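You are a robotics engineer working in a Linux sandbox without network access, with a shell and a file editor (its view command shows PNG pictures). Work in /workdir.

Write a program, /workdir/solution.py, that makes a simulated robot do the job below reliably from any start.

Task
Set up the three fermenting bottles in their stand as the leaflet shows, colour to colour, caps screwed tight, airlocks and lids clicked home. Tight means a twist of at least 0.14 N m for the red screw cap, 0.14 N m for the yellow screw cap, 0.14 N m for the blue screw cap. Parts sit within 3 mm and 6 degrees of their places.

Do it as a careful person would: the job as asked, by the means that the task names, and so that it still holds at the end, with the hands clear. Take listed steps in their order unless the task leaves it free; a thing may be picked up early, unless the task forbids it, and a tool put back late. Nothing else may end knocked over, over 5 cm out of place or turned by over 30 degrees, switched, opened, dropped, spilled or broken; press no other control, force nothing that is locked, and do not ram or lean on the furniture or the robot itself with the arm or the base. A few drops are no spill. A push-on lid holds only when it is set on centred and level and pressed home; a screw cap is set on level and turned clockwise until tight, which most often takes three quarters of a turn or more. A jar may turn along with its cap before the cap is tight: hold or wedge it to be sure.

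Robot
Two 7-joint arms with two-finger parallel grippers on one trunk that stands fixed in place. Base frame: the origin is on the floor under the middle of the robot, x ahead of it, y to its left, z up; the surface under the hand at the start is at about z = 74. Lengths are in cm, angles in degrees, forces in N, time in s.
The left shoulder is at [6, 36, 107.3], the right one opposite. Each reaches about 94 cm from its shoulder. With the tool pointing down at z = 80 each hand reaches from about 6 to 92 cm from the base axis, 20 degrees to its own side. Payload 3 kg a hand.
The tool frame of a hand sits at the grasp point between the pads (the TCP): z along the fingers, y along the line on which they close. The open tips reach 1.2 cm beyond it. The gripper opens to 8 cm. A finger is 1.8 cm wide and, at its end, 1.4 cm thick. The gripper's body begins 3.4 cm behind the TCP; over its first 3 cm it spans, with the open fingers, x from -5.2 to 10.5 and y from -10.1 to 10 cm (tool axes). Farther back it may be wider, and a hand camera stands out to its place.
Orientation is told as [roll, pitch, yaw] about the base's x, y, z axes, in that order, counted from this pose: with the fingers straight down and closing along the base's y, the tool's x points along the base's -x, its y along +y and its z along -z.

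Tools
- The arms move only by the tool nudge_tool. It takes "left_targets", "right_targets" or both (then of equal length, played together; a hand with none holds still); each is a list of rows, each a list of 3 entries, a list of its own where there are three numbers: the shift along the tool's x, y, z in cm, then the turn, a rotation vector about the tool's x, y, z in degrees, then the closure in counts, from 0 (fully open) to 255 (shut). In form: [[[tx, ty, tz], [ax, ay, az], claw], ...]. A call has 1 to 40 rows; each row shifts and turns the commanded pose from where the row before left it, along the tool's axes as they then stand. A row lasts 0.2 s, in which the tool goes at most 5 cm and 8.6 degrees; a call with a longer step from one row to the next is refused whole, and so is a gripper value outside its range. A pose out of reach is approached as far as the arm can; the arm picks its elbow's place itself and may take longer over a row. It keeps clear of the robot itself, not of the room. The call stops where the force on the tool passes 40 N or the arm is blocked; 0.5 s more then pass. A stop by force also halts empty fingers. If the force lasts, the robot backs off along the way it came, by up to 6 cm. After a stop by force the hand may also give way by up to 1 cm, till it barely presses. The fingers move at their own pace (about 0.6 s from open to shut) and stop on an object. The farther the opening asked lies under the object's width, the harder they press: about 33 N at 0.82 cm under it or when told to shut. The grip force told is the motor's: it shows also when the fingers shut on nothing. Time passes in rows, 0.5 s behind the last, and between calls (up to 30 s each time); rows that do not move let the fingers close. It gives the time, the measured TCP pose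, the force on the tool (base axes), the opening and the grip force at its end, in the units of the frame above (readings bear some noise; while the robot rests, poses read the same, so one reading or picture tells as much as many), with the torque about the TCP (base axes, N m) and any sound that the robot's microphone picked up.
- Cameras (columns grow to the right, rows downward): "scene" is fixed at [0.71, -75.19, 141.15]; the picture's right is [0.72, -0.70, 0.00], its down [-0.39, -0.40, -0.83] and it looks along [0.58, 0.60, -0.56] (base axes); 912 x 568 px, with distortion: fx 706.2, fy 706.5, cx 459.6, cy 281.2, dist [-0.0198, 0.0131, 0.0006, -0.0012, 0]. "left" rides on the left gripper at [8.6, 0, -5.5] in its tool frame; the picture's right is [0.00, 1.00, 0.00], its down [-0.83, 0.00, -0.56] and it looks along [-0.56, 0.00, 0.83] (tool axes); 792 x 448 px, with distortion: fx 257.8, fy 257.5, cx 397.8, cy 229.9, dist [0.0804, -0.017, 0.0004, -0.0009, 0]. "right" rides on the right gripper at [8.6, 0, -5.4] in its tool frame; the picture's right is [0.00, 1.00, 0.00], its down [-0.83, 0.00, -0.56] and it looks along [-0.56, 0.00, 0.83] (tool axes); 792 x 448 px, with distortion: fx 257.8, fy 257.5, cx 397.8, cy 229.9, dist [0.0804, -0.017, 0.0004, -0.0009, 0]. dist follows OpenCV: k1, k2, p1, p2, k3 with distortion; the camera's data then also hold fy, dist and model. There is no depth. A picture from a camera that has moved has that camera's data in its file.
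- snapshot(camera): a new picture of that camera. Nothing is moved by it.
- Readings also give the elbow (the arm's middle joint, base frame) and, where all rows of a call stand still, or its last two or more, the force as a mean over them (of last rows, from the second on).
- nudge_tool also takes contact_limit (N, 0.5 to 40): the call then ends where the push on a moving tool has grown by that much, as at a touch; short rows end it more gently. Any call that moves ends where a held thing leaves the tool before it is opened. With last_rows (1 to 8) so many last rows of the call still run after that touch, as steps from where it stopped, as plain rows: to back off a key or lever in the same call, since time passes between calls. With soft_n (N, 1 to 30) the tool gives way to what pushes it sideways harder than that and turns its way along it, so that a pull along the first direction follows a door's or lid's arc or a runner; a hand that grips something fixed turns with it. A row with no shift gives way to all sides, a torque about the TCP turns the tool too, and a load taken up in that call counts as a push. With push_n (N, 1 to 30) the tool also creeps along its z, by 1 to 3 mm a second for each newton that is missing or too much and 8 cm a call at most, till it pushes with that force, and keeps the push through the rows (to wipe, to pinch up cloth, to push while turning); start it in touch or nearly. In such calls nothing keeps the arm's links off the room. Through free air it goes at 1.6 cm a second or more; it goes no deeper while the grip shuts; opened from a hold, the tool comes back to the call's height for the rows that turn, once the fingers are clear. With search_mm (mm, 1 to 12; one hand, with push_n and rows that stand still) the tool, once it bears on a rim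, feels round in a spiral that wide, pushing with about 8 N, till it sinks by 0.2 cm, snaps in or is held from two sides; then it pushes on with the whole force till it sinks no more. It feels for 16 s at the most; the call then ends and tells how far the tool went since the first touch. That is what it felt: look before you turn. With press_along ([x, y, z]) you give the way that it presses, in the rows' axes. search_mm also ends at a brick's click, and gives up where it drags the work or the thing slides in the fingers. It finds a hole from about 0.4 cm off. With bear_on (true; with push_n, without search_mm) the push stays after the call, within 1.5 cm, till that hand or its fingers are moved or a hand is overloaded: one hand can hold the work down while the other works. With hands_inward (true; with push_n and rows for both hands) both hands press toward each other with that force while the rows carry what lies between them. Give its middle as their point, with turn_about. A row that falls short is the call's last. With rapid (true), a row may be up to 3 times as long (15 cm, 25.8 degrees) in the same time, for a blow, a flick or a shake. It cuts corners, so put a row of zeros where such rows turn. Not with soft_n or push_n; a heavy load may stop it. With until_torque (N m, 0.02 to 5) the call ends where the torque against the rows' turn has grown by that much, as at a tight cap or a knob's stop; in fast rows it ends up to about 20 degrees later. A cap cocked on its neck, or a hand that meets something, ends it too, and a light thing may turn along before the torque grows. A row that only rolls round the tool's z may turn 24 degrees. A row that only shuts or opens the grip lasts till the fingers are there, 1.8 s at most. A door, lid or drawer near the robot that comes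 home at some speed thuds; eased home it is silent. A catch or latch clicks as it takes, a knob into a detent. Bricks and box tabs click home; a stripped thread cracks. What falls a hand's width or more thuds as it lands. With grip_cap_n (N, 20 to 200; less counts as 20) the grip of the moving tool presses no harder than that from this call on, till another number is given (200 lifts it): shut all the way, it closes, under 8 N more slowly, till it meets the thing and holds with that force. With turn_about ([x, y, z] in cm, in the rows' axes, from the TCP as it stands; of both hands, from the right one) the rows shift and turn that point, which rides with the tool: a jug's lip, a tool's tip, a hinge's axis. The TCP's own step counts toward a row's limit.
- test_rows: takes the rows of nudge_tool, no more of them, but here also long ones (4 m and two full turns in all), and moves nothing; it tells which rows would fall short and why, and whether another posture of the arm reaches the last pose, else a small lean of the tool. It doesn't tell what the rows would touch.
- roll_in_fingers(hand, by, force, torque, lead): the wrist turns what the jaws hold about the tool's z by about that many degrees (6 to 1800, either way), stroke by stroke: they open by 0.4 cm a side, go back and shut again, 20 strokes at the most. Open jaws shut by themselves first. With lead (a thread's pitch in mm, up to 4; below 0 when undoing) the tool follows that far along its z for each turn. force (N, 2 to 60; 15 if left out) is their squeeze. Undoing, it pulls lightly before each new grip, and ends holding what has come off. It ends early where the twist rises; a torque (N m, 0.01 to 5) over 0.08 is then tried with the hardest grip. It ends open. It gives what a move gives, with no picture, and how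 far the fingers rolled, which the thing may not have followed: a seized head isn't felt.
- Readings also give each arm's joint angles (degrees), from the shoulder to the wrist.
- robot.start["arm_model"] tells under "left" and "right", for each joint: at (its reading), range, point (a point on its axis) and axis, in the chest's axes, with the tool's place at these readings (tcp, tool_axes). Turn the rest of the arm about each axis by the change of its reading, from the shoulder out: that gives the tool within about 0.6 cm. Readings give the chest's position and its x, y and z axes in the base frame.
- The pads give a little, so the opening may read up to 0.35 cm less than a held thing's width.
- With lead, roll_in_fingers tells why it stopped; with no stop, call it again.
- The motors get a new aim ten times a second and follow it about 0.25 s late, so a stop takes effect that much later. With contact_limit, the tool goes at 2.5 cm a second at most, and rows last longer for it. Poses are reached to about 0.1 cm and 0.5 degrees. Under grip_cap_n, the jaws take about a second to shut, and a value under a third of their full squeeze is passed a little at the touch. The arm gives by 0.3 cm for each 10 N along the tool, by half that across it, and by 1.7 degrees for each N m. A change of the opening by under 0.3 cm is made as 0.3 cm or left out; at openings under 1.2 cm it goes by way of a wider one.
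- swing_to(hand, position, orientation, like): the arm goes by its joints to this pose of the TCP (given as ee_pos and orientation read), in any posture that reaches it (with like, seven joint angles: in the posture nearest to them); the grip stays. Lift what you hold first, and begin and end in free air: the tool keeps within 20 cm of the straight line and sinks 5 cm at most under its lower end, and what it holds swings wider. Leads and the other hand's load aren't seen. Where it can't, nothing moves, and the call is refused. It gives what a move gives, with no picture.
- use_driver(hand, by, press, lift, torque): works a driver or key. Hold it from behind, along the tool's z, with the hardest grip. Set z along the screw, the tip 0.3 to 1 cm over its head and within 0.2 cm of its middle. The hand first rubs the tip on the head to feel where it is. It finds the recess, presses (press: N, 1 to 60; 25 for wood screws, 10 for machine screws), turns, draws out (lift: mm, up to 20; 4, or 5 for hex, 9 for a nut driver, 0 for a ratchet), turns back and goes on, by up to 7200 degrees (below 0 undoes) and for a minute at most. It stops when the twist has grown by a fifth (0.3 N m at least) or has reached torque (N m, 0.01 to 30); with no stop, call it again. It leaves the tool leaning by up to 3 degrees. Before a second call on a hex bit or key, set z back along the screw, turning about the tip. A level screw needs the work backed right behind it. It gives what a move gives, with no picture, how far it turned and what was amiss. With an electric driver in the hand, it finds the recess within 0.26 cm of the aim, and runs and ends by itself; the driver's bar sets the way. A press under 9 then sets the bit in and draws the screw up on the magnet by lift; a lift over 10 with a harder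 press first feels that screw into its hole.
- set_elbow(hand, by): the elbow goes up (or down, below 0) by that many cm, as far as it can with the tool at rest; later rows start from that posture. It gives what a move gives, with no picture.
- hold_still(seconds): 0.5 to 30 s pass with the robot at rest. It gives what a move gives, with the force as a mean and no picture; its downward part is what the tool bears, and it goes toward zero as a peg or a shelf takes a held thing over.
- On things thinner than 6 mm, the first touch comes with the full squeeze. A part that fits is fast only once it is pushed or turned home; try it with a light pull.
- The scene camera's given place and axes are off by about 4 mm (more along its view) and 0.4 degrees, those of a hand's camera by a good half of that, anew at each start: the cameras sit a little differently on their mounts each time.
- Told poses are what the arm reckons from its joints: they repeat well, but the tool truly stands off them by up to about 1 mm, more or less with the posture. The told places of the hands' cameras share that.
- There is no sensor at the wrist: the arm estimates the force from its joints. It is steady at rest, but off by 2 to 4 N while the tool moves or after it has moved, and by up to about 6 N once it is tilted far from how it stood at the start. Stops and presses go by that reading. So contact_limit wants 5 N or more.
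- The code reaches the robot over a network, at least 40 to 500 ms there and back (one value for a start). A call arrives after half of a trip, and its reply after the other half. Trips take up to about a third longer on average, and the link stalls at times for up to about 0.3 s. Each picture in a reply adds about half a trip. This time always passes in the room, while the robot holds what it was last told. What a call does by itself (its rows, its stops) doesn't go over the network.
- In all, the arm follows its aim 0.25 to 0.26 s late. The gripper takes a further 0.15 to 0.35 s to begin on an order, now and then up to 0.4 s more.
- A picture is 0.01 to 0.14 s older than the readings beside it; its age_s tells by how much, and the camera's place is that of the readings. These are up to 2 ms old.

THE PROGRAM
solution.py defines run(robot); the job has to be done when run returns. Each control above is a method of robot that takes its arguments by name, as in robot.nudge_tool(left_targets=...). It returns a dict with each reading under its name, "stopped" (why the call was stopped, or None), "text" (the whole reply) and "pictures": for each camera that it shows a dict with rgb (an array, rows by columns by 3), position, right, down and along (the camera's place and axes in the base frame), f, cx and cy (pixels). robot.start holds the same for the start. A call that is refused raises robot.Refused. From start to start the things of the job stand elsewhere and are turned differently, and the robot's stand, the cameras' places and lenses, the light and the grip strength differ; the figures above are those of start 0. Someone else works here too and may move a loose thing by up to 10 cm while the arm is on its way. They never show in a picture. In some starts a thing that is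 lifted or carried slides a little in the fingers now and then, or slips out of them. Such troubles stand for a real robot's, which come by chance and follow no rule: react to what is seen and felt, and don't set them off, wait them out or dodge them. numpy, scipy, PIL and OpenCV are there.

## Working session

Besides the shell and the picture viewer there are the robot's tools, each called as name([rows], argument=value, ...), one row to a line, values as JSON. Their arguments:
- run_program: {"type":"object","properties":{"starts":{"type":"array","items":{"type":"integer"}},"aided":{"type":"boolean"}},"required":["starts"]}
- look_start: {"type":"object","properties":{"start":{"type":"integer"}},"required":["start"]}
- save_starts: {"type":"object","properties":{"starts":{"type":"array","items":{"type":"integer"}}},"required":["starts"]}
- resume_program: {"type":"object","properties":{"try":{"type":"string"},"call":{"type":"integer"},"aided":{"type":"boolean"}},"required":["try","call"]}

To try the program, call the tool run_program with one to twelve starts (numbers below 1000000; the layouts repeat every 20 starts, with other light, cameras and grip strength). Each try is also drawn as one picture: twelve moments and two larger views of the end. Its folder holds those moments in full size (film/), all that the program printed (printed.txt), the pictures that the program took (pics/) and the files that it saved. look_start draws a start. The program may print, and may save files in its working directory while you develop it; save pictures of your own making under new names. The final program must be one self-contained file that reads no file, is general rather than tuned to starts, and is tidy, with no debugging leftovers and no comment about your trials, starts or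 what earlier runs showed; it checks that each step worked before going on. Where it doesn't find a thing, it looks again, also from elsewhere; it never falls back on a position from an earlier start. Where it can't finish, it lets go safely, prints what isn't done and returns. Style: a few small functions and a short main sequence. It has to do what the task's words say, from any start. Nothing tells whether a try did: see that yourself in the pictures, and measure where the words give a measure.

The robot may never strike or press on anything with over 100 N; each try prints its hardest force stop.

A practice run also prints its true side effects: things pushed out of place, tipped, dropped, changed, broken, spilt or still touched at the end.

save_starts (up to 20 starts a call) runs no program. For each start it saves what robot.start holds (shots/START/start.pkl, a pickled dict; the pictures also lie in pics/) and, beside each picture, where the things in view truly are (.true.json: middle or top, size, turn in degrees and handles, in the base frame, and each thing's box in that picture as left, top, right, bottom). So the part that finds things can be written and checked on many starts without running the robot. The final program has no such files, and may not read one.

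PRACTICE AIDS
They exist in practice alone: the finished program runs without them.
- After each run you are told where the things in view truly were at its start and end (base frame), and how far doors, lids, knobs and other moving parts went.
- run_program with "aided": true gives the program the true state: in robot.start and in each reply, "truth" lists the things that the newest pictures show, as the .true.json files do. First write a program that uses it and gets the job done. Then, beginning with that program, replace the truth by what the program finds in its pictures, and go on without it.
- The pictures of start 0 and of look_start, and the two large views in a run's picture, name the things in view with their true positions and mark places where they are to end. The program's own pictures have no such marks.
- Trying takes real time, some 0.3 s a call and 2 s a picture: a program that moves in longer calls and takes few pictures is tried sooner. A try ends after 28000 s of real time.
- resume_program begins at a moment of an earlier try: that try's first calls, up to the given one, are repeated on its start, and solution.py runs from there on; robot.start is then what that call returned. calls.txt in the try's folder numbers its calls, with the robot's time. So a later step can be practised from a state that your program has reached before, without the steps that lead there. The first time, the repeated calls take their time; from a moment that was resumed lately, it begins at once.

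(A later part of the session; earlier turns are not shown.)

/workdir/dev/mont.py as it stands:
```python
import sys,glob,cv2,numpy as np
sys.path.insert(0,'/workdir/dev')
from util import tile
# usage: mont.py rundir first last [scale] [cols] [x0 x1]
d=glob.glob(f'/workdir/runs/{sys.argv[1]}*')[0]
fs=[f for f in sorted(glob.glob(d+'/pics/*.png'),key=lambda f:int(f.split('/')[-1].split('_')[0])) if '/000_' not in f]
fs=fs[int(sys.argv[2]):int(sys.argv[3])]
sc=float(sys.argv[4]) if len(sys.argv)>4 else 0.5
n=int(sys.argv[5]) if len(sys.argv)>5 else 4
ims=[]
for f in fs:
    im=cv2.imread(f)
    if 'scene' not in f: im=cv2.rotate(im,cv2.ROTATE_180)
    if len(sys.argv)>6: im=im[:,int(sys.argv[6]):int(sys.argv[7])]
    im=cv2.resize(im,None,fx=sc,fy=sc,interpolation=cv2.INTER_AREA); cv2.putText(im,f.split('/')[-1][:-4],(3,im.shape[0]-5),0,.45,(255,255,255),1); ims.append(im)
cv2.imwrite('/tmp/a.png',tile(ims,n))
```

resume_program(try="015_start40", call=370, aided=true)

```text
start 40: the program ran to its end; ended at 476 s after 13 calls; force stops 3, the hardest at 186 N; side effects: none; picture: runs/016_start40/film.png
truly, at the start (base frame, cm): bottle stand middle [66.2, 0.9, 75.5], turned -70.0 degrees; red brew bottle middle [44.9, 14.0, 80.3], turned 51.0 degrees; red neck ring middle [47.0, 23.5, 74.5], turned 170.0 degrees; airlock bell middle [72.8, -16.5, 75.5], turned -71.0 degrees; yellow brew bottle middle [71.7, 24.7, 80.3], turned -84.0 degrees; yellow neck ring middle [87.0, 22.8, 74.5], turned 130.0 degrees; airlock bell middle [53.2, -8.2, 75.5], turned 114.0 degrees; blue brew bottle middle [80.4, 36.4, 80.3], turned 73.0 degrees; blue neck ring middle [62.5, 34.3, 74.5], turned -2.0 degrees; airlock bell middle [76.1, -55.4,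 75.5], turned -166.0 degrees; red screw cap middle [57.9, 22.5, 75.1], turned -71.0 degrees; red airlock middle [60.1, -54.8, 75.5], turned -18.0 degrees; red vented lid middle [50.5, -43.3, 75.0], turned 80.0 degrees; yellow screw cap middle [48.0, -2.6, 75.1], turned -46.0 degrees; yellow airlock middle [57.4, -32.2, 75.5], turned -10.0 degrees; yellow vented lid middle [80.2, -37.4, 75.0], turned -150.0 degrees
truly, at the end (base frame, cm): bottle stand middle [66.2, 0.9, 75.5], turned -70.0 degrees; red brew bottle middle [63.7, 8.4, 81.3], turned 141.0 degrees; red neck ring middle [63.7, 8.4, 85.2], turned -110.0 degrees; airlock bell middle [72.8, -16.5, 75.5], turned -71.0 degrees; yellow brew bottle middle [66.3, 0.9, 81.3], turned -104.0 degrees; yellow neck ring middle [87.0, 22.8, 74.5], turned 130.0 degrees; airlock bell middle [53.2, -8.2, 75.5], turned 114.0 degrees; blue brew bottle middle [69.0, -6.6, 81.3], turned 33.0 degrees; blue neck ring middle [69.1, -6.5, 85.2], turned -52.0 degrees; airlock bell middle [76.1, -55.4, 75.5], turned -166.0 degrees; red screw cap middle [63.7, 8.4, 87.4], turned -171.0 degrees; red airlock middle [60.1, -54.8, 75.5], turned -18.0 degrees; red vented lid middle [50.5, -43.3, 75.0], turned 80.0 degrees; yellow screw cap middle [48.0, -2.6, 75.1], turned -46.0 degrees; yellow airlock middle [57.4, -32.2, 75.5], turned -10.0 degrees; yellow vented lid middle [80.2, -37.4, 75.0], turned -150.0 degrees
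```

```bash
cd /workdir; grep -v picture runs/016_start40/log.txt | cut -c1-260; ls runs/016_start40/pics; python dev/mont.py 016_start40 -6 1000 1.0 3 150 650
```

```text
true-est [ 0.  -0.6  0.1] tilt 3 yaw -171.0
4.65 [  63.85    8.39   87.09    0.      0.2  -190.1 ] [ 1.3 -0.4 -0.3] 4.71 true-est [0.1 0.  0. ] tilt 0 yaw -171.0
5.2 [  63.85    8.39   87.09    0.      0.2  -190.1 ] [ 1.3 -0.3 -0.3] 5.22 true-est [0.1 0.  0. ] tilt 0 yaw -171.0
6 [  63.85    8.39   87.09    0.      0.2  -190.1 ] [ 1.3 -0.3 -0.4] 6.0 true-est [0.1 0.  0. ] tilt 0 yaw -171.0
7 [  63.85    8.39   87.09    0.      0.2  -190.1 ] [ 1.3 -0.3 -0.4] 7.02 true-est [0.1 0.  0. ] tilt 0 yaw -171.0
8 [  63.85    8.39   87.09    0.      0.2  -190.1 ] [ 1.3 -0.3 -0.4] 8.01 true-est [0.1 0.  0. ] tilt 0 yaw -171.0
time_s: 474.5
left_ee_pos: [63.85, 8.39, 87.09]
left_orientation: [0.0, 0.2, 169.9]
left_wrist_force: [1.3, -0.3, -0.4]
left_mean force: [1.33, -0.3, -0.42]
left_ft_torque: [0.2, 0.07, 0.03]
left_opening: 8.01
left_gripper_force: 0.1
left_joint angles: [-113.9, -41.1, 134.6, 104.8, 37.5, 50.1, -187.4]
left_elbow: [21.61, 15.41, 127.29]
right_ee_pos: [37.98, -50.01, 109.92]
right_orientation: [0.2, 0.1, -0.3]
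right_wrist_force: [-0.1, -1.0, 0.2]
right_mean force: [-0.14, -0.97, 0.12]
right_ft_torque: [0.05, -0.02, -0.06]
right_opening: 8.01
right_gripper_force: 0.0
right_joint angles: [-39.4, -38.3, 13.7, 149.1, 9.2, 68.7, -31.7]
right_elbow: [-3.01, -26.1, 137.1]
left joints allow a turn about the tool's z of: [30.0, -320.0]
chest position: [0.0, 0.01, 107.29]
chest axes: [[1.0, 0.0, 0.0], [0.0, 1.0, 0.0], [0.0, 0.0, 1.0]]
stops so far: 3, the hardest at 186 N
[  63.63    8.31   90.42   -0.4    -0.2  -190.1 ] true-est [0.1 0.  0. ] tilt 0 yaw -171.0
413_left.json
413_left.png
415_left.json
415_left.png
417_left.json
417_left.png
419_left.json
419_left.png
421_left.json
421_left.png
423_left.json
423_left.png
425_left.json
425_left.png
```

View /tmp/a.png

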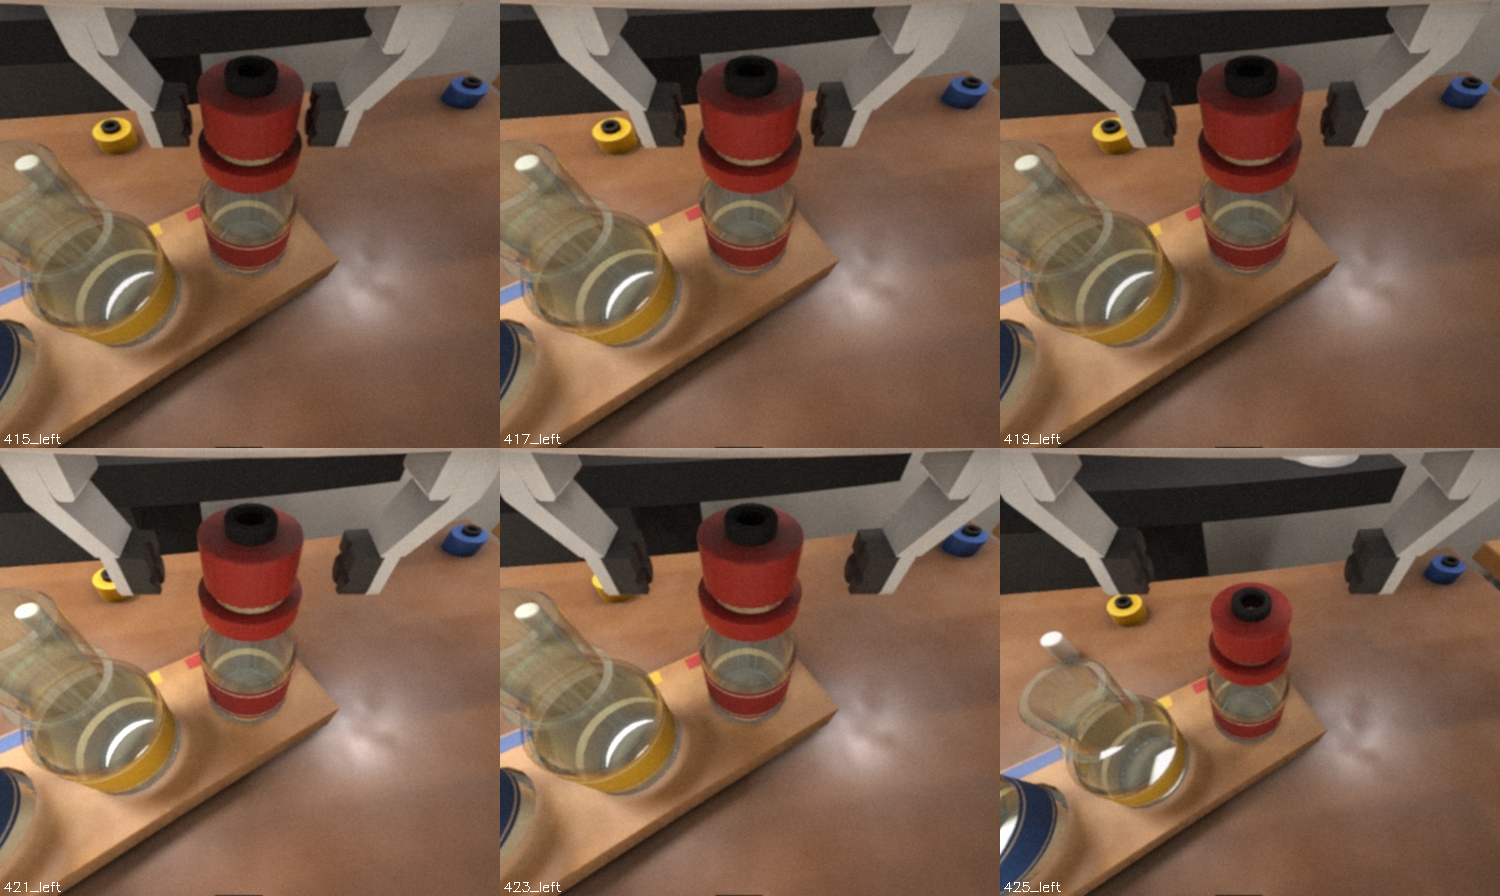

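```bash
cd /workdir && wc -l src/*.py dev/*.py && cat src/a_model.py src/b_see.py
```

```text
   97 src/a_model.py
  158 src/b_see.py
  133 src/c_fit.py
  138 src/d_world.py
  139 src/e_arm.py
  139 src/f_plan.py
  280 src/g_job.py
   55 dev/base.py
    7 dev/build.py
   22 dev/data.py
   48 dev/debug.py
   13 dev/e1.py
   31 dev/e2.py
   20 dev/e3.py
   18 dev/e4.py
   27 dev/e5.py
   17 dev/e6.py
   22 dev/e7.py
   23 dev/lib.py
   16 dev/mont.py
   30 dev/p1.py
   15 dev/p2.py
   14 dev/p3.py
   16 dev/p4.py
   26 dev/t1.py
    7 dev/t2.py
   68 dev/t3.py
   20 dev/t4.py
   28 dev/t5.py
   19 dev/t6.py
   22 dev/t7.py
   10 dev/t8.py
   28 dev/util.py
   11 dev/x1.py
 1717 total
"""Sets up three fermenting bottles in their stand. Lengths in cm, angles in degrees, forces in N."""
from dataclasses import dataclass, field, replace

import cv2
import numpy as np
from scipy import ndimage
from scipy.spatial import cKDTree
from scipy.spatial.transform import Rotation

UP = np.array([0.0, 0.0, 1.0])
TABLE = 74.0
COLOURS = ("red", "yellow", "blue")
STEPS = ("bottle", "ring", "cap", "airlock", "bell", "lid")

# ---------------------------------------------------------------- the parts and the hand

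# A part is a pile of tubes about its axis: outer radius, inner radius, from, to, share of its colour.
TUBES = {
    "bottle": [(2.72, 0, -3.5, -0.2, 1), (2.71, 0, -3.51, -0.19, 0)],
    "ring": [(2.2, 1.58, -0.5, 0.5, 1)],
    "cap": [(1.85, 0, -1.15, 0.7, 1), (0.9, 0.47, 0.7, 1.15, 0), (0.48, 0, 0.7, 0.71, 0)],
    "airlock": [(1.5, 0, -1.25, 2.5, 0.9), (1.53, 0, -0.5, 0.15, 1), (0.43, 0, -3.05, 3.05, 0.8)],
    "bell": [(0.9, 0, -1.55, 1.55, 1)],
    "lid": [(1.8, 0, -1.0, 1.0, 1)],
}
RADIUS = {"bottle": 2.7, "ring": 2.2, "cap": 1.85, "airlock": 1.5, "bell": 0.9, "lid": 1.8}
HALF = {"bottle": 6.3, "ring": 0.5, "cap": 1.15, "airlock": 3.05, "bell": 1.55, "lid": 1.0}
# Height of each mounted part's middle over the table.
SEAT = {"bottle": 7.3, "ring": 11.2, "cap": 13.4, "airlock": 15.8, "bell": 17.6, "lid": 18.6}
STAND_SIZE = np.array([25.0, 9.0, 3.0])
HOLE = {"red": -8.0, "yellow": 0.0, "blue": 8.0}
HOLE_RADIUS, STRIP_ASIDE = 2.78, -3.8


@dataclass(eq=False)
class Part:
    """A round part. Its axis points to the end that is on top once it is mounted."""
    kind: str
    colour: str
    centre: np.ndarray
    axis: np.ndarray
    score: float = 0.0

    def __str__(self):
        return f"{self.colour} {self.kind}"

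    @property
    def lying(self):
        return abs(self.axis[2]) < 0.5


def unit(v):
    return v / np.maximum(np.linalg.norm(v, axis=-1, keepdims=True), 1e-9)


def heading(yaw):
    a = np.radians(yaw)
    return np.stack([np.cos(a), np.sin(a), 0 * a], -1)


def azimuth(v):
    return np.degrees(np.arctan2(v[..., 1], v[..., 0]))


def turn(vector):
    return Rotation.from_rotvec(vector, degrees=True).as_matrix()


def across(axis):
    """Two unit vectors square to the axis and to each other."""
    u = unit(np.cross(axis, UP if abs(axis[2]) < 0.9 else [1.0, 0, 0]))
    return u, np.cross(axis, u)


def grid(*ranges):
    return np.stack(np.meshgrid(*ranges, indexing="ij"), -1)


def peak(values):
    return np.unravel_index(values.argmax(), values.shape)


def hand_balls(opening):
    """Balls (x, y, z, radius) that fill the hand, in the tool frame; the first ten are the fingers."""
    finger = [(0.7, 0.5, 0.8), (0.75, -0.4, 0.9), (1.2, -1.4, 1.0), (1.6, -2.3, 1.1), (1.7, -3.2, 1.1)]
    balls = [(0, s * (opening / 2 + y), z, r) for s in (-1, 1) for y, z, r in finger]
    balls += [(x, y, -4.7, 1.35) for x in (-0.9, 0.9) for y in np.linspace(-9, 9, 11)]
    balls += [(0, y, z, 2.6) for y in np.linspace(-7.8, 7.8, 7) for z in (-6.5, -9)]
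    balls += [(-3.8, 0, -5.7, 1.9), (9.3, 0, -6.4, 2.3), (6.5, 0, -8.2, 1.5), (4, 0, -9, 1.5)]
    balls += [(0, 0, z, 5.0) for z in (-13.5, -17, -21, -25)]
    balls += [(5, s * 5, -13, 2.8) for s in (-1, 1)]
    return np.array(balls, float)


HAND = len(hand_balls(0))


# ---------------------------------------------------------------- seeing

def ramp(x, low, high):
    return np.clip((x - low) / (high - low), 0, 1)


class Camera:
    """What is learnt about a hand camera: its white, its shift and turn on the mount, its arm's offset."""

    def __init__(self, picture):
        rgb = picture["rgb"]
        fingers = np.concatenate([rgb[-48:-8, 150:200], rgb[-48:-8, -192:-142]]).reshape(-1, 3)
        self.white = 2.05 * np.median(fingers, 0).astype(np.float32)
        self.fix, self.offset = np.zeros(6), np.zeros(3)


class View:
    """One picture, with a map of each part colour. balls are the fingers, in the base frame."""

    def __init__(self, picture, camera, balls):
        self.lens, self.camera, self.balls = picture, camera, balls
        self.told_axes = np.array([picture[k] for k in ("right", "down", "along")], float)
        self.rgb = cv2.GaussianBlur(picture["rgb"].astype(np.float32), (0, 0), 0.6) / camera.white
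        r, g, b = np.log(self.rgb + 0.02).transpose(2, 0, 1)
        warm, lemon, lit = r - g, g - b, ramp(self.rgb.max(2), 0.07, 0.16)
        self.maps = {
            "red": ramp(warm - 0.8 * np.maximum(lemon, 0), 0.18, 0.62) * lit,
            "yellow": ramp(lemon - 1.1 * warm, 0.1, 0.54) * ramp(warm, 0, 0.08) * lit,
            "blue": ramp(-lemon, 0.02, 0.38) * lit,
            "white": ramp(abs(warm) + abs(lemon), 0.42, 0.2) * ramp(self.rgb[..., 1], 0.15, 0.38),
        }

    @property
    def eye(self):
        return self.lens["position"] + self.camera.offset + self.camera.fix[:3] @ self.told_axes

    @property
    def axes(self):
        return turn(self.camera.fix[3:]).T @ self.told_axes

    def project(self, points):
        x, y, z = np.moveaxis((points - self.eye) @ self.axes.T, -1, 0)
        x, y = x / np.maximum(z, 0.1), y / np.maximum(z, 0.1)
        k1, k2, p1, p2, k3 = self.lens["dist"]
        r2 = np.minimum(x * x + y * y, 3.5)
        k = 1 + r2 * (k1 + r2 * (k2 + r2 * k3))
        u = x * k + 2 * p1 * x * y + p2 * (r2 + 2 * x * x)
        v = y * k + 2 * p2 * x * y + p1 * (r2 + 2 * y * y)
        return np.stack([self.lens["f"] * u + self.lens["cx"], self.lens["fy"] * v + self.lens["cy"]], -1)

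    def ray(self, pixel):
        k = self.lens
        matrix = np.array([[k["f"], 0, k["cx"]], [0, k["fy"], k["cy"]], [0, 0, 1]])
        x, y = cv2.undistortPoints(np.array([[pixel]], float), matrix, np.array(k["dist"], float))[0, 0]
        return np.array([x, y, 1]) @ self.axes

    def at_height(self, ray, z):
        return self.eye + ray * (z - self.eye[2]) / min(ray[2], -1e-3)

    def sample(self, image, points):
        """The image at a two-dimensional array of points."""
        return cv2.remap(image, self.project(points).astype(np.float32), None, cv2.INTER_LINEAR)

    def shows(self, points):
        """Which points are in the picture and not behind a finger."""
        pixels = self.project(points)
        inside = ((pixels > 3) & (pixels < np.array(self.rgb.shape[1::-1]) - 4)).all(-1)
        rays, balls = points - self.eye, self.balls[:, :3] - self.eye
        nearest = unit(rays) @ balls.T
        hit = (balls ** 2).sum(1) - nearest ** 2 < (self.balls[:, 3] + 0.15) ** 2
        return inside & ~(hit & (nearest < np.linalg.norm(rays, axis=-1)[..., None] + 0.5)).any(-1)

    def blobs(self, colour):
        """Rays through the middles of the patches of a colour."""
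        _, _, stats, middles = cv2.connectedComponentsWithStats((self.maps[colour] > 0.35).astype(np.uint8))
        return [self.ray(m) for m, s in zip(middles[1:], stats[1:]) if 25 < s[cv2.CC_STAT_AREA] < 12000]


def cast(parts, eye, rays):
    """How far each unit ray goes till it meets one of the parts, and the share of colour there."""
    depth, paint = np.full(rays.shape[:-1], np.inf), np.zeros(rays.shape[:-1], np.float32)
    for part in parts:
        start = eye - part.centre
        height, climb = start @ part.axis, rays @ part.axis + 1e-9
        slant = 1 - climb ** 2 + 1e-8
        middle = (height * climb - rays @ start) / slant
        miss = start @ start - height ** 2 - slant * middle ** 2
        for outer, inner, low, high, share in TUBES[part.kind]:
            body, bore = (np.sqrt(np.maximum(r * r - miss, 0) / slant) for r in (outer, inner))
            ends = np.sort([(low - height) / climb, (high - height) / climb], 0)
            enter = np.maximum(ends[0], middle - body)
            enter = np.where(abs(enter - middle) < bore, middle + bore, enter)
            hit = (enter < np.minimum(ends[1], middle + body)) & (enter < depth)
            depth[hit], paint[hit] = enter[hit], share
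    return depth, paint


def painted_middle(part):
    return part.centre + part.axis * np.mean(TUBES[part.kind][0][2:4])


def match(view, part, slack):
    """The part, slid level by up to slack to where its colour fits best; its score is the overlap."""
    step, middle = 0.15, painted_middle(part)
    size, play = int((np.hypot(RADIUS[part.kind], min(HALF[part.kind], 3)) + 0.5) / step), int(slack / step)
    axes = np.array(across(unit(middle - view.eye)))
    span = np.arange(-size - play, size + play + 1) * step
    points = middle + grid(span, span) @ axes
    inner = slice(play, len(span) - play)
    depth, paint = cast([part], view.eye, unit(points[inner, inner] - view.eye))
    window = cv2.dilate(np.isfinite(depth).astype(np.float32), cv2.getStructuringElement(cv2.MORPH_ELLIPSE, (9, 9)))
    visible, glassy = view.shows(points[inner, inner]), part.kind in ("bottle", "airlock")
    paint, window = paint * visible, window * visible
    seen = ramp(view.sample(view.maps[part.colour], points), *((0, 0.5) if glassy else (0.4, 0.9)))
    both, found = cv2.matchTemplate(seen, paint, cv2.TM_CCORR), cv2.matchTemplate(seen ** 2, window, cv2.TM_CCORR)
    overlap = both / (found + (paint ** 2).sum() - both + 1e-6)
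    best = peak(overlap)
    moved = view.at_height(middle + (np.array(best) - play) * step @ axes - view.eye, middle[2])
    return replace(part, centre=part.centre + moved - middle, score=float(overlap[best]))


def resting(kind, colour, where, axis):
    """A part that rests on the table with its coloured piece over the given place."""
    part = Part(kind, colour, np.zeros(3), axis)
    part.centre = np.append((where - painted_middle(part))[:2], TABLE + (RADIUS if part.lying else HALF)[kind])
    return part


def apart(a, b):
    return np.linalg.norm((a - b)[..., :2], axis=-1)


def confirm(views, part, slack=0.75):
    """The part as several views see it; near views count most, those that it is hidden from least."""
    fits = [match(v, part, slack) for v in views]
    scores = np.array([p.score for p in fits])
    weights = (0.1 + ramp(scores, 0.4, 0.7)) / [np.sum((v.eye - part.centre) ** 2) for v in views]
    centre = np.average([p.centre for p in fits], 0, weights * (scores + 0.01) ** 3)
    return replace(part, centre=centre, score=np.average(scores, 0, weights))


def candidates(views, kind, colour, axes, near):
    """All places that near accepts where such a part may rest, with the best of the given axes."""
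    height = painted_middle(resting(kind, colour, np.zeros(3), axes[0]))[2]
    spots = [(v, v.at_height(ray, height)) for v in views for ray in v.blobs(colour)]
    rough = [match(v, resting(kind, colour, w, axes[0]), 2.4 if kind == "bottle" else 1.2) for v, w in spots if near(w)]
    tried, found = [], []
    for guess in sorted(rough, key=lambda p: -p.score):
        where = painted_middle(guess)
        good = sorted((v for v in views if v.shows(where)), key=lambda v: np.linalg.norm(v.eye - where))
        if guess.score > 0.4 and good and all(apart(where, w) > 1.2 for w in tried):
            tried.append(where)
            if confirm(good, guess).score > 0.35:
                poses = [confirm(good[:3], resting(kind, colour, where, a), 1.0) for a in axes]
                found.append(confirm(good, max(poses, key=lambda p: p.score)))
    return sorted(found, key=lambda p: -p.score)
```

```bash
cd /workdir && cat src/c_fit.py src/d_world.py
```

```text
# ---------------------------------------------------------------- fitting outlines to edges

def circle(centre, axis, radius, spacing=0.3):
    """Points on a circle, and its direction at each."""
    u, v = across(axis)
    angle = np.linspace(0, 2 * np.pi, max(8, int(2 * np.pi * radius / spacing)), endpoint=False)[:, None]
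    return centre + radius * (np.cos(angle) * u + np.sin(angle) * v), np.cos(angle) * v - np.sin(angle) * u


def line(start, end, spacing=0.3):
    """Points on a line, short of its ends, and its direction at each."""
    shares = np.linspace(0, 1, max(2, int(np.linalg.norm(end - start) / spacing)) + 2)[1:-1, None]
    return start + shares * (end - start), np.tile(unit(end - start), (len(shares), 1))


def visible_edges(view, curves, hiders):
    points, directions = (np.vstack(side) for side in zip(*curves))
    rays = points - view.eye
    clear = cast(hiders, view.eye, unit(rays))[0] > np.linalg.norm(rays, axis=1) - 0.06
    keep = clear & view.shows(points)
    return points[keep], directions[keep]


def part_edges(view, parts, hiders=()):
    """The rims and side outlines of parts that a view shows."""
    curves = []
    for part in parts:
        towards = view.eye - part.centre
        towards -= part.axis * (towards @ part.axis)
        distance, towards = np.linalg.norm(towards), unit(towards)
        for outer, inner, low, high, _ in TUBES[part.kind]:
            ends = [part.centre + h * part.axis for h in (low, high)]
            curves += [circle(end, part.axis, r) for end in ends for r in (outer, inner) if r]
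            if distance > outer:
                lean = outer / distance
                for side in (-1, 1):
                    out = lean * towards + side * np.sqrt(1 - lean ** 2) * np.cross(part.axis, towards)
                    curves.append(line(*(end + (outer + 0.002) * out for end in ends), 0.2))
    return visible_edges(view, curves, [*parts, *hiders])


def nearest_edges(view, pixels, normals, reach):
    """How far along each normal the picture has an edge, and how clear that is (0 to 1)."""
    along = np.arange(-reach - 1, reach + 1.01, 0.5)
    strips = (pixels[:, None] + along[:, None] * normals[:, None]).astype(np.float32)
    profile = cv2.remap(view.rgb, strips, None, cv2.INTER_CUBIC, borderMode=cv2.BORDER_REPLICATE)
    slope = np.linalg.norm(profile[:, 2:] - profile[:, :-2], axis=2)
    before, here, after, along = slope[:, :-2], slope[:, 1:-1], slope[:, 2:], along[2:-2]
    peaks = here * ((here >= before) & (here > after))
    best = np.arange(len(pixels)), np.argmax(np.sqrt(peaks) * np.exp(-0.5 * (along / reach) ** 2), 1)
    between = 0.25 * (before - after) / np.minimum(before - 2 * here + after, -1e-6)
    return along[best[1]] + np.clip(between[best], -0.5, 0.5), ramp(peaks[best], 0.012, 0.04)


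def fit_edges(views, edges, pivot, basis, spread, reaches):
    """Moves a rigid outline onto the pictures' edges.

    spread is how far off it may be: three shifts and three turns about pivot, in the rows of basis, and
    with six more also the camera's fix. Returns the shift, the turn and the share of the outline found.
    """
    pairs = [(v, e) for v, e in zip(views, edges) if len(e[0])]
    spread, first_fix = np.array(spread, float), views[0].camera.fix
    x = np.zeros(len(spread))
    if not pairs:
        return np.zeros(3), np.eye(3), 0.0

    def pixels(x, step=0.0):
        views[0].camera.fix = first_fix + (x[6:] if len(x) > 6 else 0)
        turned = turn(x[3:6] @ basis).T
        return np.vstack([v.project((p + step * d - pivot) @ turned + pivot + x[:3] @ basis) for v, (p, d) in pairs])

    cuts = np.cumsum([len(e[0]) for _, e in pairs])[:-1]
    for reach in reaches:
        start = pixels(x)
        normals = unit(pixels(x, 0.02) - start)[:, ::-1] * [1, -1]
        found = [nearest_edges(v, p, n, reach) for (v, _), p, n in zip(pairs, np.split(start, cuts), np.split(normals, cuts))]
        miss, clear = np.hstack(found)
        slopes = np.array([((pixels(x + 1e-3 * e) - start) * normals).sum(1) / 1e-3 for e in np.eye(len(x))])
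        for _ in range(4):
            weights = 0.25 * clear / (1 + (3 * miss / reach) ** 2)
            change = np.linalg.solve(slopes * weights @ slopes.T + np.diag(spread ** -2), slopes * weights @ miss - x / spread ** 2)
            x, miss = x + change, miss - change @ slopes
    pixels(x)
    return x[:3] @ basis, turn(x[3:6] @ basis), float(np.mean(clear * (abs(miss) < 1)))


def refine(views, parts, spread, reaches=(4, 3, 2, 2), basis=np.eye(3), hiders=()):
    """The last of some rigidly joined parts, after fitting them all to the edges."""
    last = parts[-1]
    edges = [part_edges(v, parts, hiders) for v in views]
    shift, turned, found = fit_edges(views, edges, last.centre, basis, spread, reaches)
    return replace(last, centre=last.centre + shift, axis=turned @ last.axis, score=found)


@dataclass
class Stand:
    """The middle of the stand's top, and the heading from the red hole to the blue one."""
    top: np.ndarray
    yaw: float
    score: float = 0.0

    def at(self, along, aside=0.0):
        return self.top + np.multiply.outer(along, heading(self.yaw)) + np.multiply.outer(aside, heading(self.yaw + 90))

    def border(self, along, aside, length, width, lift=0.0):
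        corners = self.at(along + length / 2 * np.array([-1, 1, 1, -1]), aside + width / 2 * np.array([-1, -1, 1, 1]))
        return [line(a + lift * UP, b + lift * UP, 0.5) for a, b in zip(corners, np.roll(corners, 1, 0))]

    def refined(self, views, spread, reaches, hiders=()):
        curves = self.border(0, 0, *STAND_SIZE[:2])
        for along in HOLE.values():
            curves += [circle(self.at(along), UP, HOLE_RADIUS, 0.5), *self.border(along, STRIP_ASIDE, 6, 1, 0.05)]
        edges = [visible_edges(v, curves, hiders) for v in views]
        shift, turned, found = fit_edges(views, edges, self.top, np.eye(3), spread, reaches)
        return Stand(self.top + shift, self.yaw + azimuth(turned[:, 0]), found)


def find_stand(views):
    """The stand, by its row of red, yellow and blue strips; None where there is none."""
    def strips(stand):
        spots = {c: stand.at(HOLE[c] + np.linspace(-2.5, 2.5, 9), STRIP_ASIDE)[None] for c in COLOURS}
        return sum(min(v.sample(v.maps[c], spots[c]).mean() for c in COLOURS) for v in views)

    guesses = []
    for view in views:
        reds, blues = ([view.at_height(r, TABLE + STAND_SIZE[2]) for r in view.blobs(c)] for c in ("red", "blue"))
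        for red, blue in ((r, b) for r in reds for b in blues if abs(apart(r, b) - 16) < 2):
            yaw = azimuth(blue - red)
            guesses.append(Stand((red + blue) / 2 - STRIP_ASIDE * heading(yaw + 90), yaw))
    fits = [g.refined(views, [2, 2, 1e-3, 1e-3, 1e-3, 5], (6, 5, 4, 3)) for g in sorted(guesses, key=strips)[-5:]]
    return max((f for f in fits if strips(f) > 0.5), key=lambda f: f.score, default=None)


# ---------------------------------------------------------------- what is on the table

CELL = 0.5
FLOOR_PLAN = grid(np.arange(20, 105, CELL), np.arange(-100, 70, CELL), [TABLE])[:, :, 0]
LEAFLET_RISE, LEAFLET_DEPTH, WALL_GAP = 29.5, 10.0, 0.5


def backdrop(views, stand):
    """The feet of the leaflet and of the wall (two points each), from where the table gives way to white."""
    shown = np.array([v.shows(FLOOR_PLAN) for v in views])
    white = (shown * [v.sample(v.maps["white"], FLOOR_PLAN) for v in views]).sum(0) / np.maximum(shown.sum(0), 1)
    rise = np.roll(white, -1, 0) - np.roll(white, 2, 0)
    xs, ys = FLOOR_PLAN[:, 0, 0], FLOOR_PLAN[0, :, 1]
    middle = np.searchsorted(ys, stand.top[1])
    tracks = xs[:, None] + np.linspace(-0.12, 0.12, 25)[:, None, None] * (ys - ys[middle])
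    lines = ndimage.map_coordinates(rise, np.broadcast_arrays((tracks - xs[0]) / CELL, np.arange(len(ys))), order=1)
    right, left = (np.cumsum(half[..., :80] - 0.45, -1) for half in (lines[..., middle::-1], lines[..., middle:]))
    front = peak(np.where(xs > stand.top[0], right.max(-1) + left.max(-1) - 0.5 * xs, -np.inf))
    back = peak(np.where(xs > xs[front[1]] + LEAFLET_DEPTH, lines.sum(-1), -np.inf))
    ends = [middle - right[front].argmax() - 1, middle + left[front].argmax() + 1]
    return [np.array([[track[i], ys[i], TABLE] for i in span])
            for track, span in ((tracks[front], ends), (tracks[back] + WALL_GAP, [0, -1]))]


def sheet(foot, top, spacing):
    """Points all over a four-sided sheet that is swept from the line foot by the vector top."""
    along, up = (np.linspace(0, 1, int(np.linalg.norm(v) / spacing) + 2) for v in (foot[1] - foot[0], top))
    return (foot[0] + grid(along, up) @ [foot[1] - foot[0], top]).reshape(-1, 3)


def agreement(views, points):
    """How well the views agree on the fine detail at a level array of points (0 to 1)."""
    total, squares, count = 0, 0, 0
    for view in views:
        shown = cv2.erode(view.shows(points).astype(np.float32), np.ones((7, 7)))
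        flat = np.log(view.sample(view.rgb, points) + 0.03)
        detail = (flat - cv2.GaussianBlur(flat, (0, 0), 1.5)) * shown[..., None]
        detail /= np.sqrt(cv2.GaussianBlur((detail ** 2).sum(-1), (0, 0), 1.5) + 6e-4)[..., None]
        total, squares, count = total + detail, squares + (detail ** 2).sum(-1), count + shown
    return cv2.GaussianBlur(((total ** 2).sum(-1) - squares) / np.maximum(count * (count - 1), 12), (0, 0), 1.5)


def relief(views):
    """Points on whatever stands on the table: where the views agree better than elsewhere on the same rays."""
    space = FLOOR_PLAN + np.arange(28)[:, None, None, None] * UP
    scores = np.array([agreement(views, level) for level in space])
    likely = (scores > 0.3) & (scores == scores.max(0))
    points, scores, beaten = space[likely], scores[likely], 0
    for view in views:
        shown, best = view.shows(points), np.zeros(view.rgb.shape[:2])
        columns, rows = view.project(points[shown]).astype(int).T
        np.maximum.at(best, (rows, columns), scores[shown])
        best = cv2.dilate(best, np.ones((3, 3)))
        beaten += np.bincount(np.flatnonzero(shown), best[rows, columns] > scores[shown] + 0.15, len(points))
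    points = points[(beaten < 2) & (points[:, 2] > TABLE + 1)]
    squat = points * [1, 1, 0.25]
    return points[cKDTree(squat).query_ball_point(squat, 1.2, return_length=True) >= 18]


def skin(part):
    """Points all over a part."""
    tubes = [(2.7, 0, -6.3, 1.6, 0), (1.7, 0, 1.6, 6.3, 0)] if part.kind == "bottle" else TUBES[part.kind]
    return np.vstack([circle(part.centre + h * part.axis, part.axis, outer, 0.6)[0]
                      for outer, _, low, high, _ in tubes for h in np.linspace(low, high, int(high - low) + 2)])


def resting_axes(kind, fallen):
    lying = list(heading(np.arange(0, 360, 20.0)))
    return lying if kind == "airlock" else [UP] + lying * (fallen and kind != "ring")


@dataclass
class World:
    """The stand, the loose and the mounted parts, all else that is in the hands' way, and spots on the table."""
    stand: Stand
    leaflet: np.ndarray = None
    wall: np.ndarray = None
    clutter: np.ndarray = None
    spots: np.ndarray = None
    loose: list = field(default_factory=list)
    stacks: dict = field(default_factory=lambda: {c: [] for c in COLOURS})

    def open_table(self, points):
        """Which points lie where a loose part can: before the wall, and beside the stand and the leaflet."""
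        x, y = points[..., 0], points[..., 1]
        local = (points - self.stand.top) @ heading(self.stand.yaw + np.array([0, 90])).T
        behind = (x > np.interp(y, *self.leaflet.T[1::-1]) - 0.5) & (y > self.leaflet[0, 1]) & (y < self.leaflet[1, 1])
        inside = (x > 20) & (x < self.wall[:, 0].max()) & (abs(y) < 95)
        return inside & ~behind & (abs(local) > STAND_SIZE[:2] / 2).any(-1)

    def find_parts(self, views, fallen=False):
        """Gives each part that is not mounted yet the place that suits it best, one part to a place."""
        wanted = [(k, "white" if k == "bell" else c) for c in COLOURS for k in STEPS[len(self.stacks[c]):]]
        offers = [p for k, c in sorted(set(wanted)) for p in candidates(views, k, c, resting_axes(k, fallen), self.open_table)]
        self.loose = []
        for part in sorted(offers, key=lambda p: 0.004 * max(0, apart(p.centre, self.stand.top) - 50) - p.score):
            free = all(apart(part.centre, p.centre) > 0.8 * (RADIUS[part.kind] + RADIUS[p.kind]) for p in self.loose)
            if part.score > 0.6 and free and (part.kind, part.colour) in wanted:
                wanted.remove((part.kind, part.colour))
                self.loose.append(part)

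    def find_clutter(self, views):
        tops = relief(views)
        tops = tops[self.open_table(tops)]
        known = cKDTree(np.vstack([self.stand_points(), *map(skin, self.loose)])[:, :2])
        tops = tops[known.query(tops[:, :2])[0] > 2]
        self.clutter = np.vstack([tops[tops[:, 2] - d > TABLE] - d * UP for d in np.arange(0, 28, 1.5)])

    def find_spots(self):
        """Places between the parts, which are sure to be on the table."""
        places = np.array([p.centre[:2] for p in self.loose] + [self.stand.top[:2]])
        middles = np.unique(4 * np.round((places + places[:, None]).reshape(-1, 2) / 8), axis=0)
        spots = np.insert(middles, 2, TABLE, axis=1)
        self.spots = spots[self.open_table(spots) & (spots[:, 0] > places[:, 0].min() + 3)]

    def stand_points(self):
        along, aside = grid(np.linspace(-12.5, 12.5, 41), np.linspace(-4.5, 4.5, 16)).reshape(-1, 2).T
        return np.vstack([self.stand.at(along, aside) - d * UP for d in (0, 1.5)])

    def obstacles(self, without=()):
        parts = [p for p in self.loose + sum(self.stacks.values(), []) if p not in without]
        slant, back = np.array([LEAFLET_DEPTH, 0, LEAFLET_RISE]), np.array([LEAFLET_DEPTH + 6, 0, 0])
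        room = [sheet(self.leaflet, slant, 0.8), sheet(self.leaflet, back, 1.0), sheet(self.wall, 60 * UP, 1.0)]
        return cKDTree(np.vstack([*room, self.clutter, self.stand_points(), *map(skin, parts)]))

    def seat(self, kind, colour):
        """Where a part belongs: on the axis of what is mounted already."""
        stack = self.stacks[colour]
        x, y, _ = stack[-1].centre if stack else self.stand.at(HOLE[colour])
        return Part(kind, "white" if kind == "bell" else colour, np.array([x, y, TABLE + SEAT[kind]]), UP)

    def ahead(self, kind):
        """The world as it will be once all parts of this kind are mounted, but with those still lying about too."""
        step = STEPS.index(kind)
        stacks = {c: [self.seat(k, c) for k in STEPS[:step + 1]] for c in COLOURS}
        return replace(self, stacks=stacks, loose=[p for p in self.loose if p.kind in STEPS[step:]])
```

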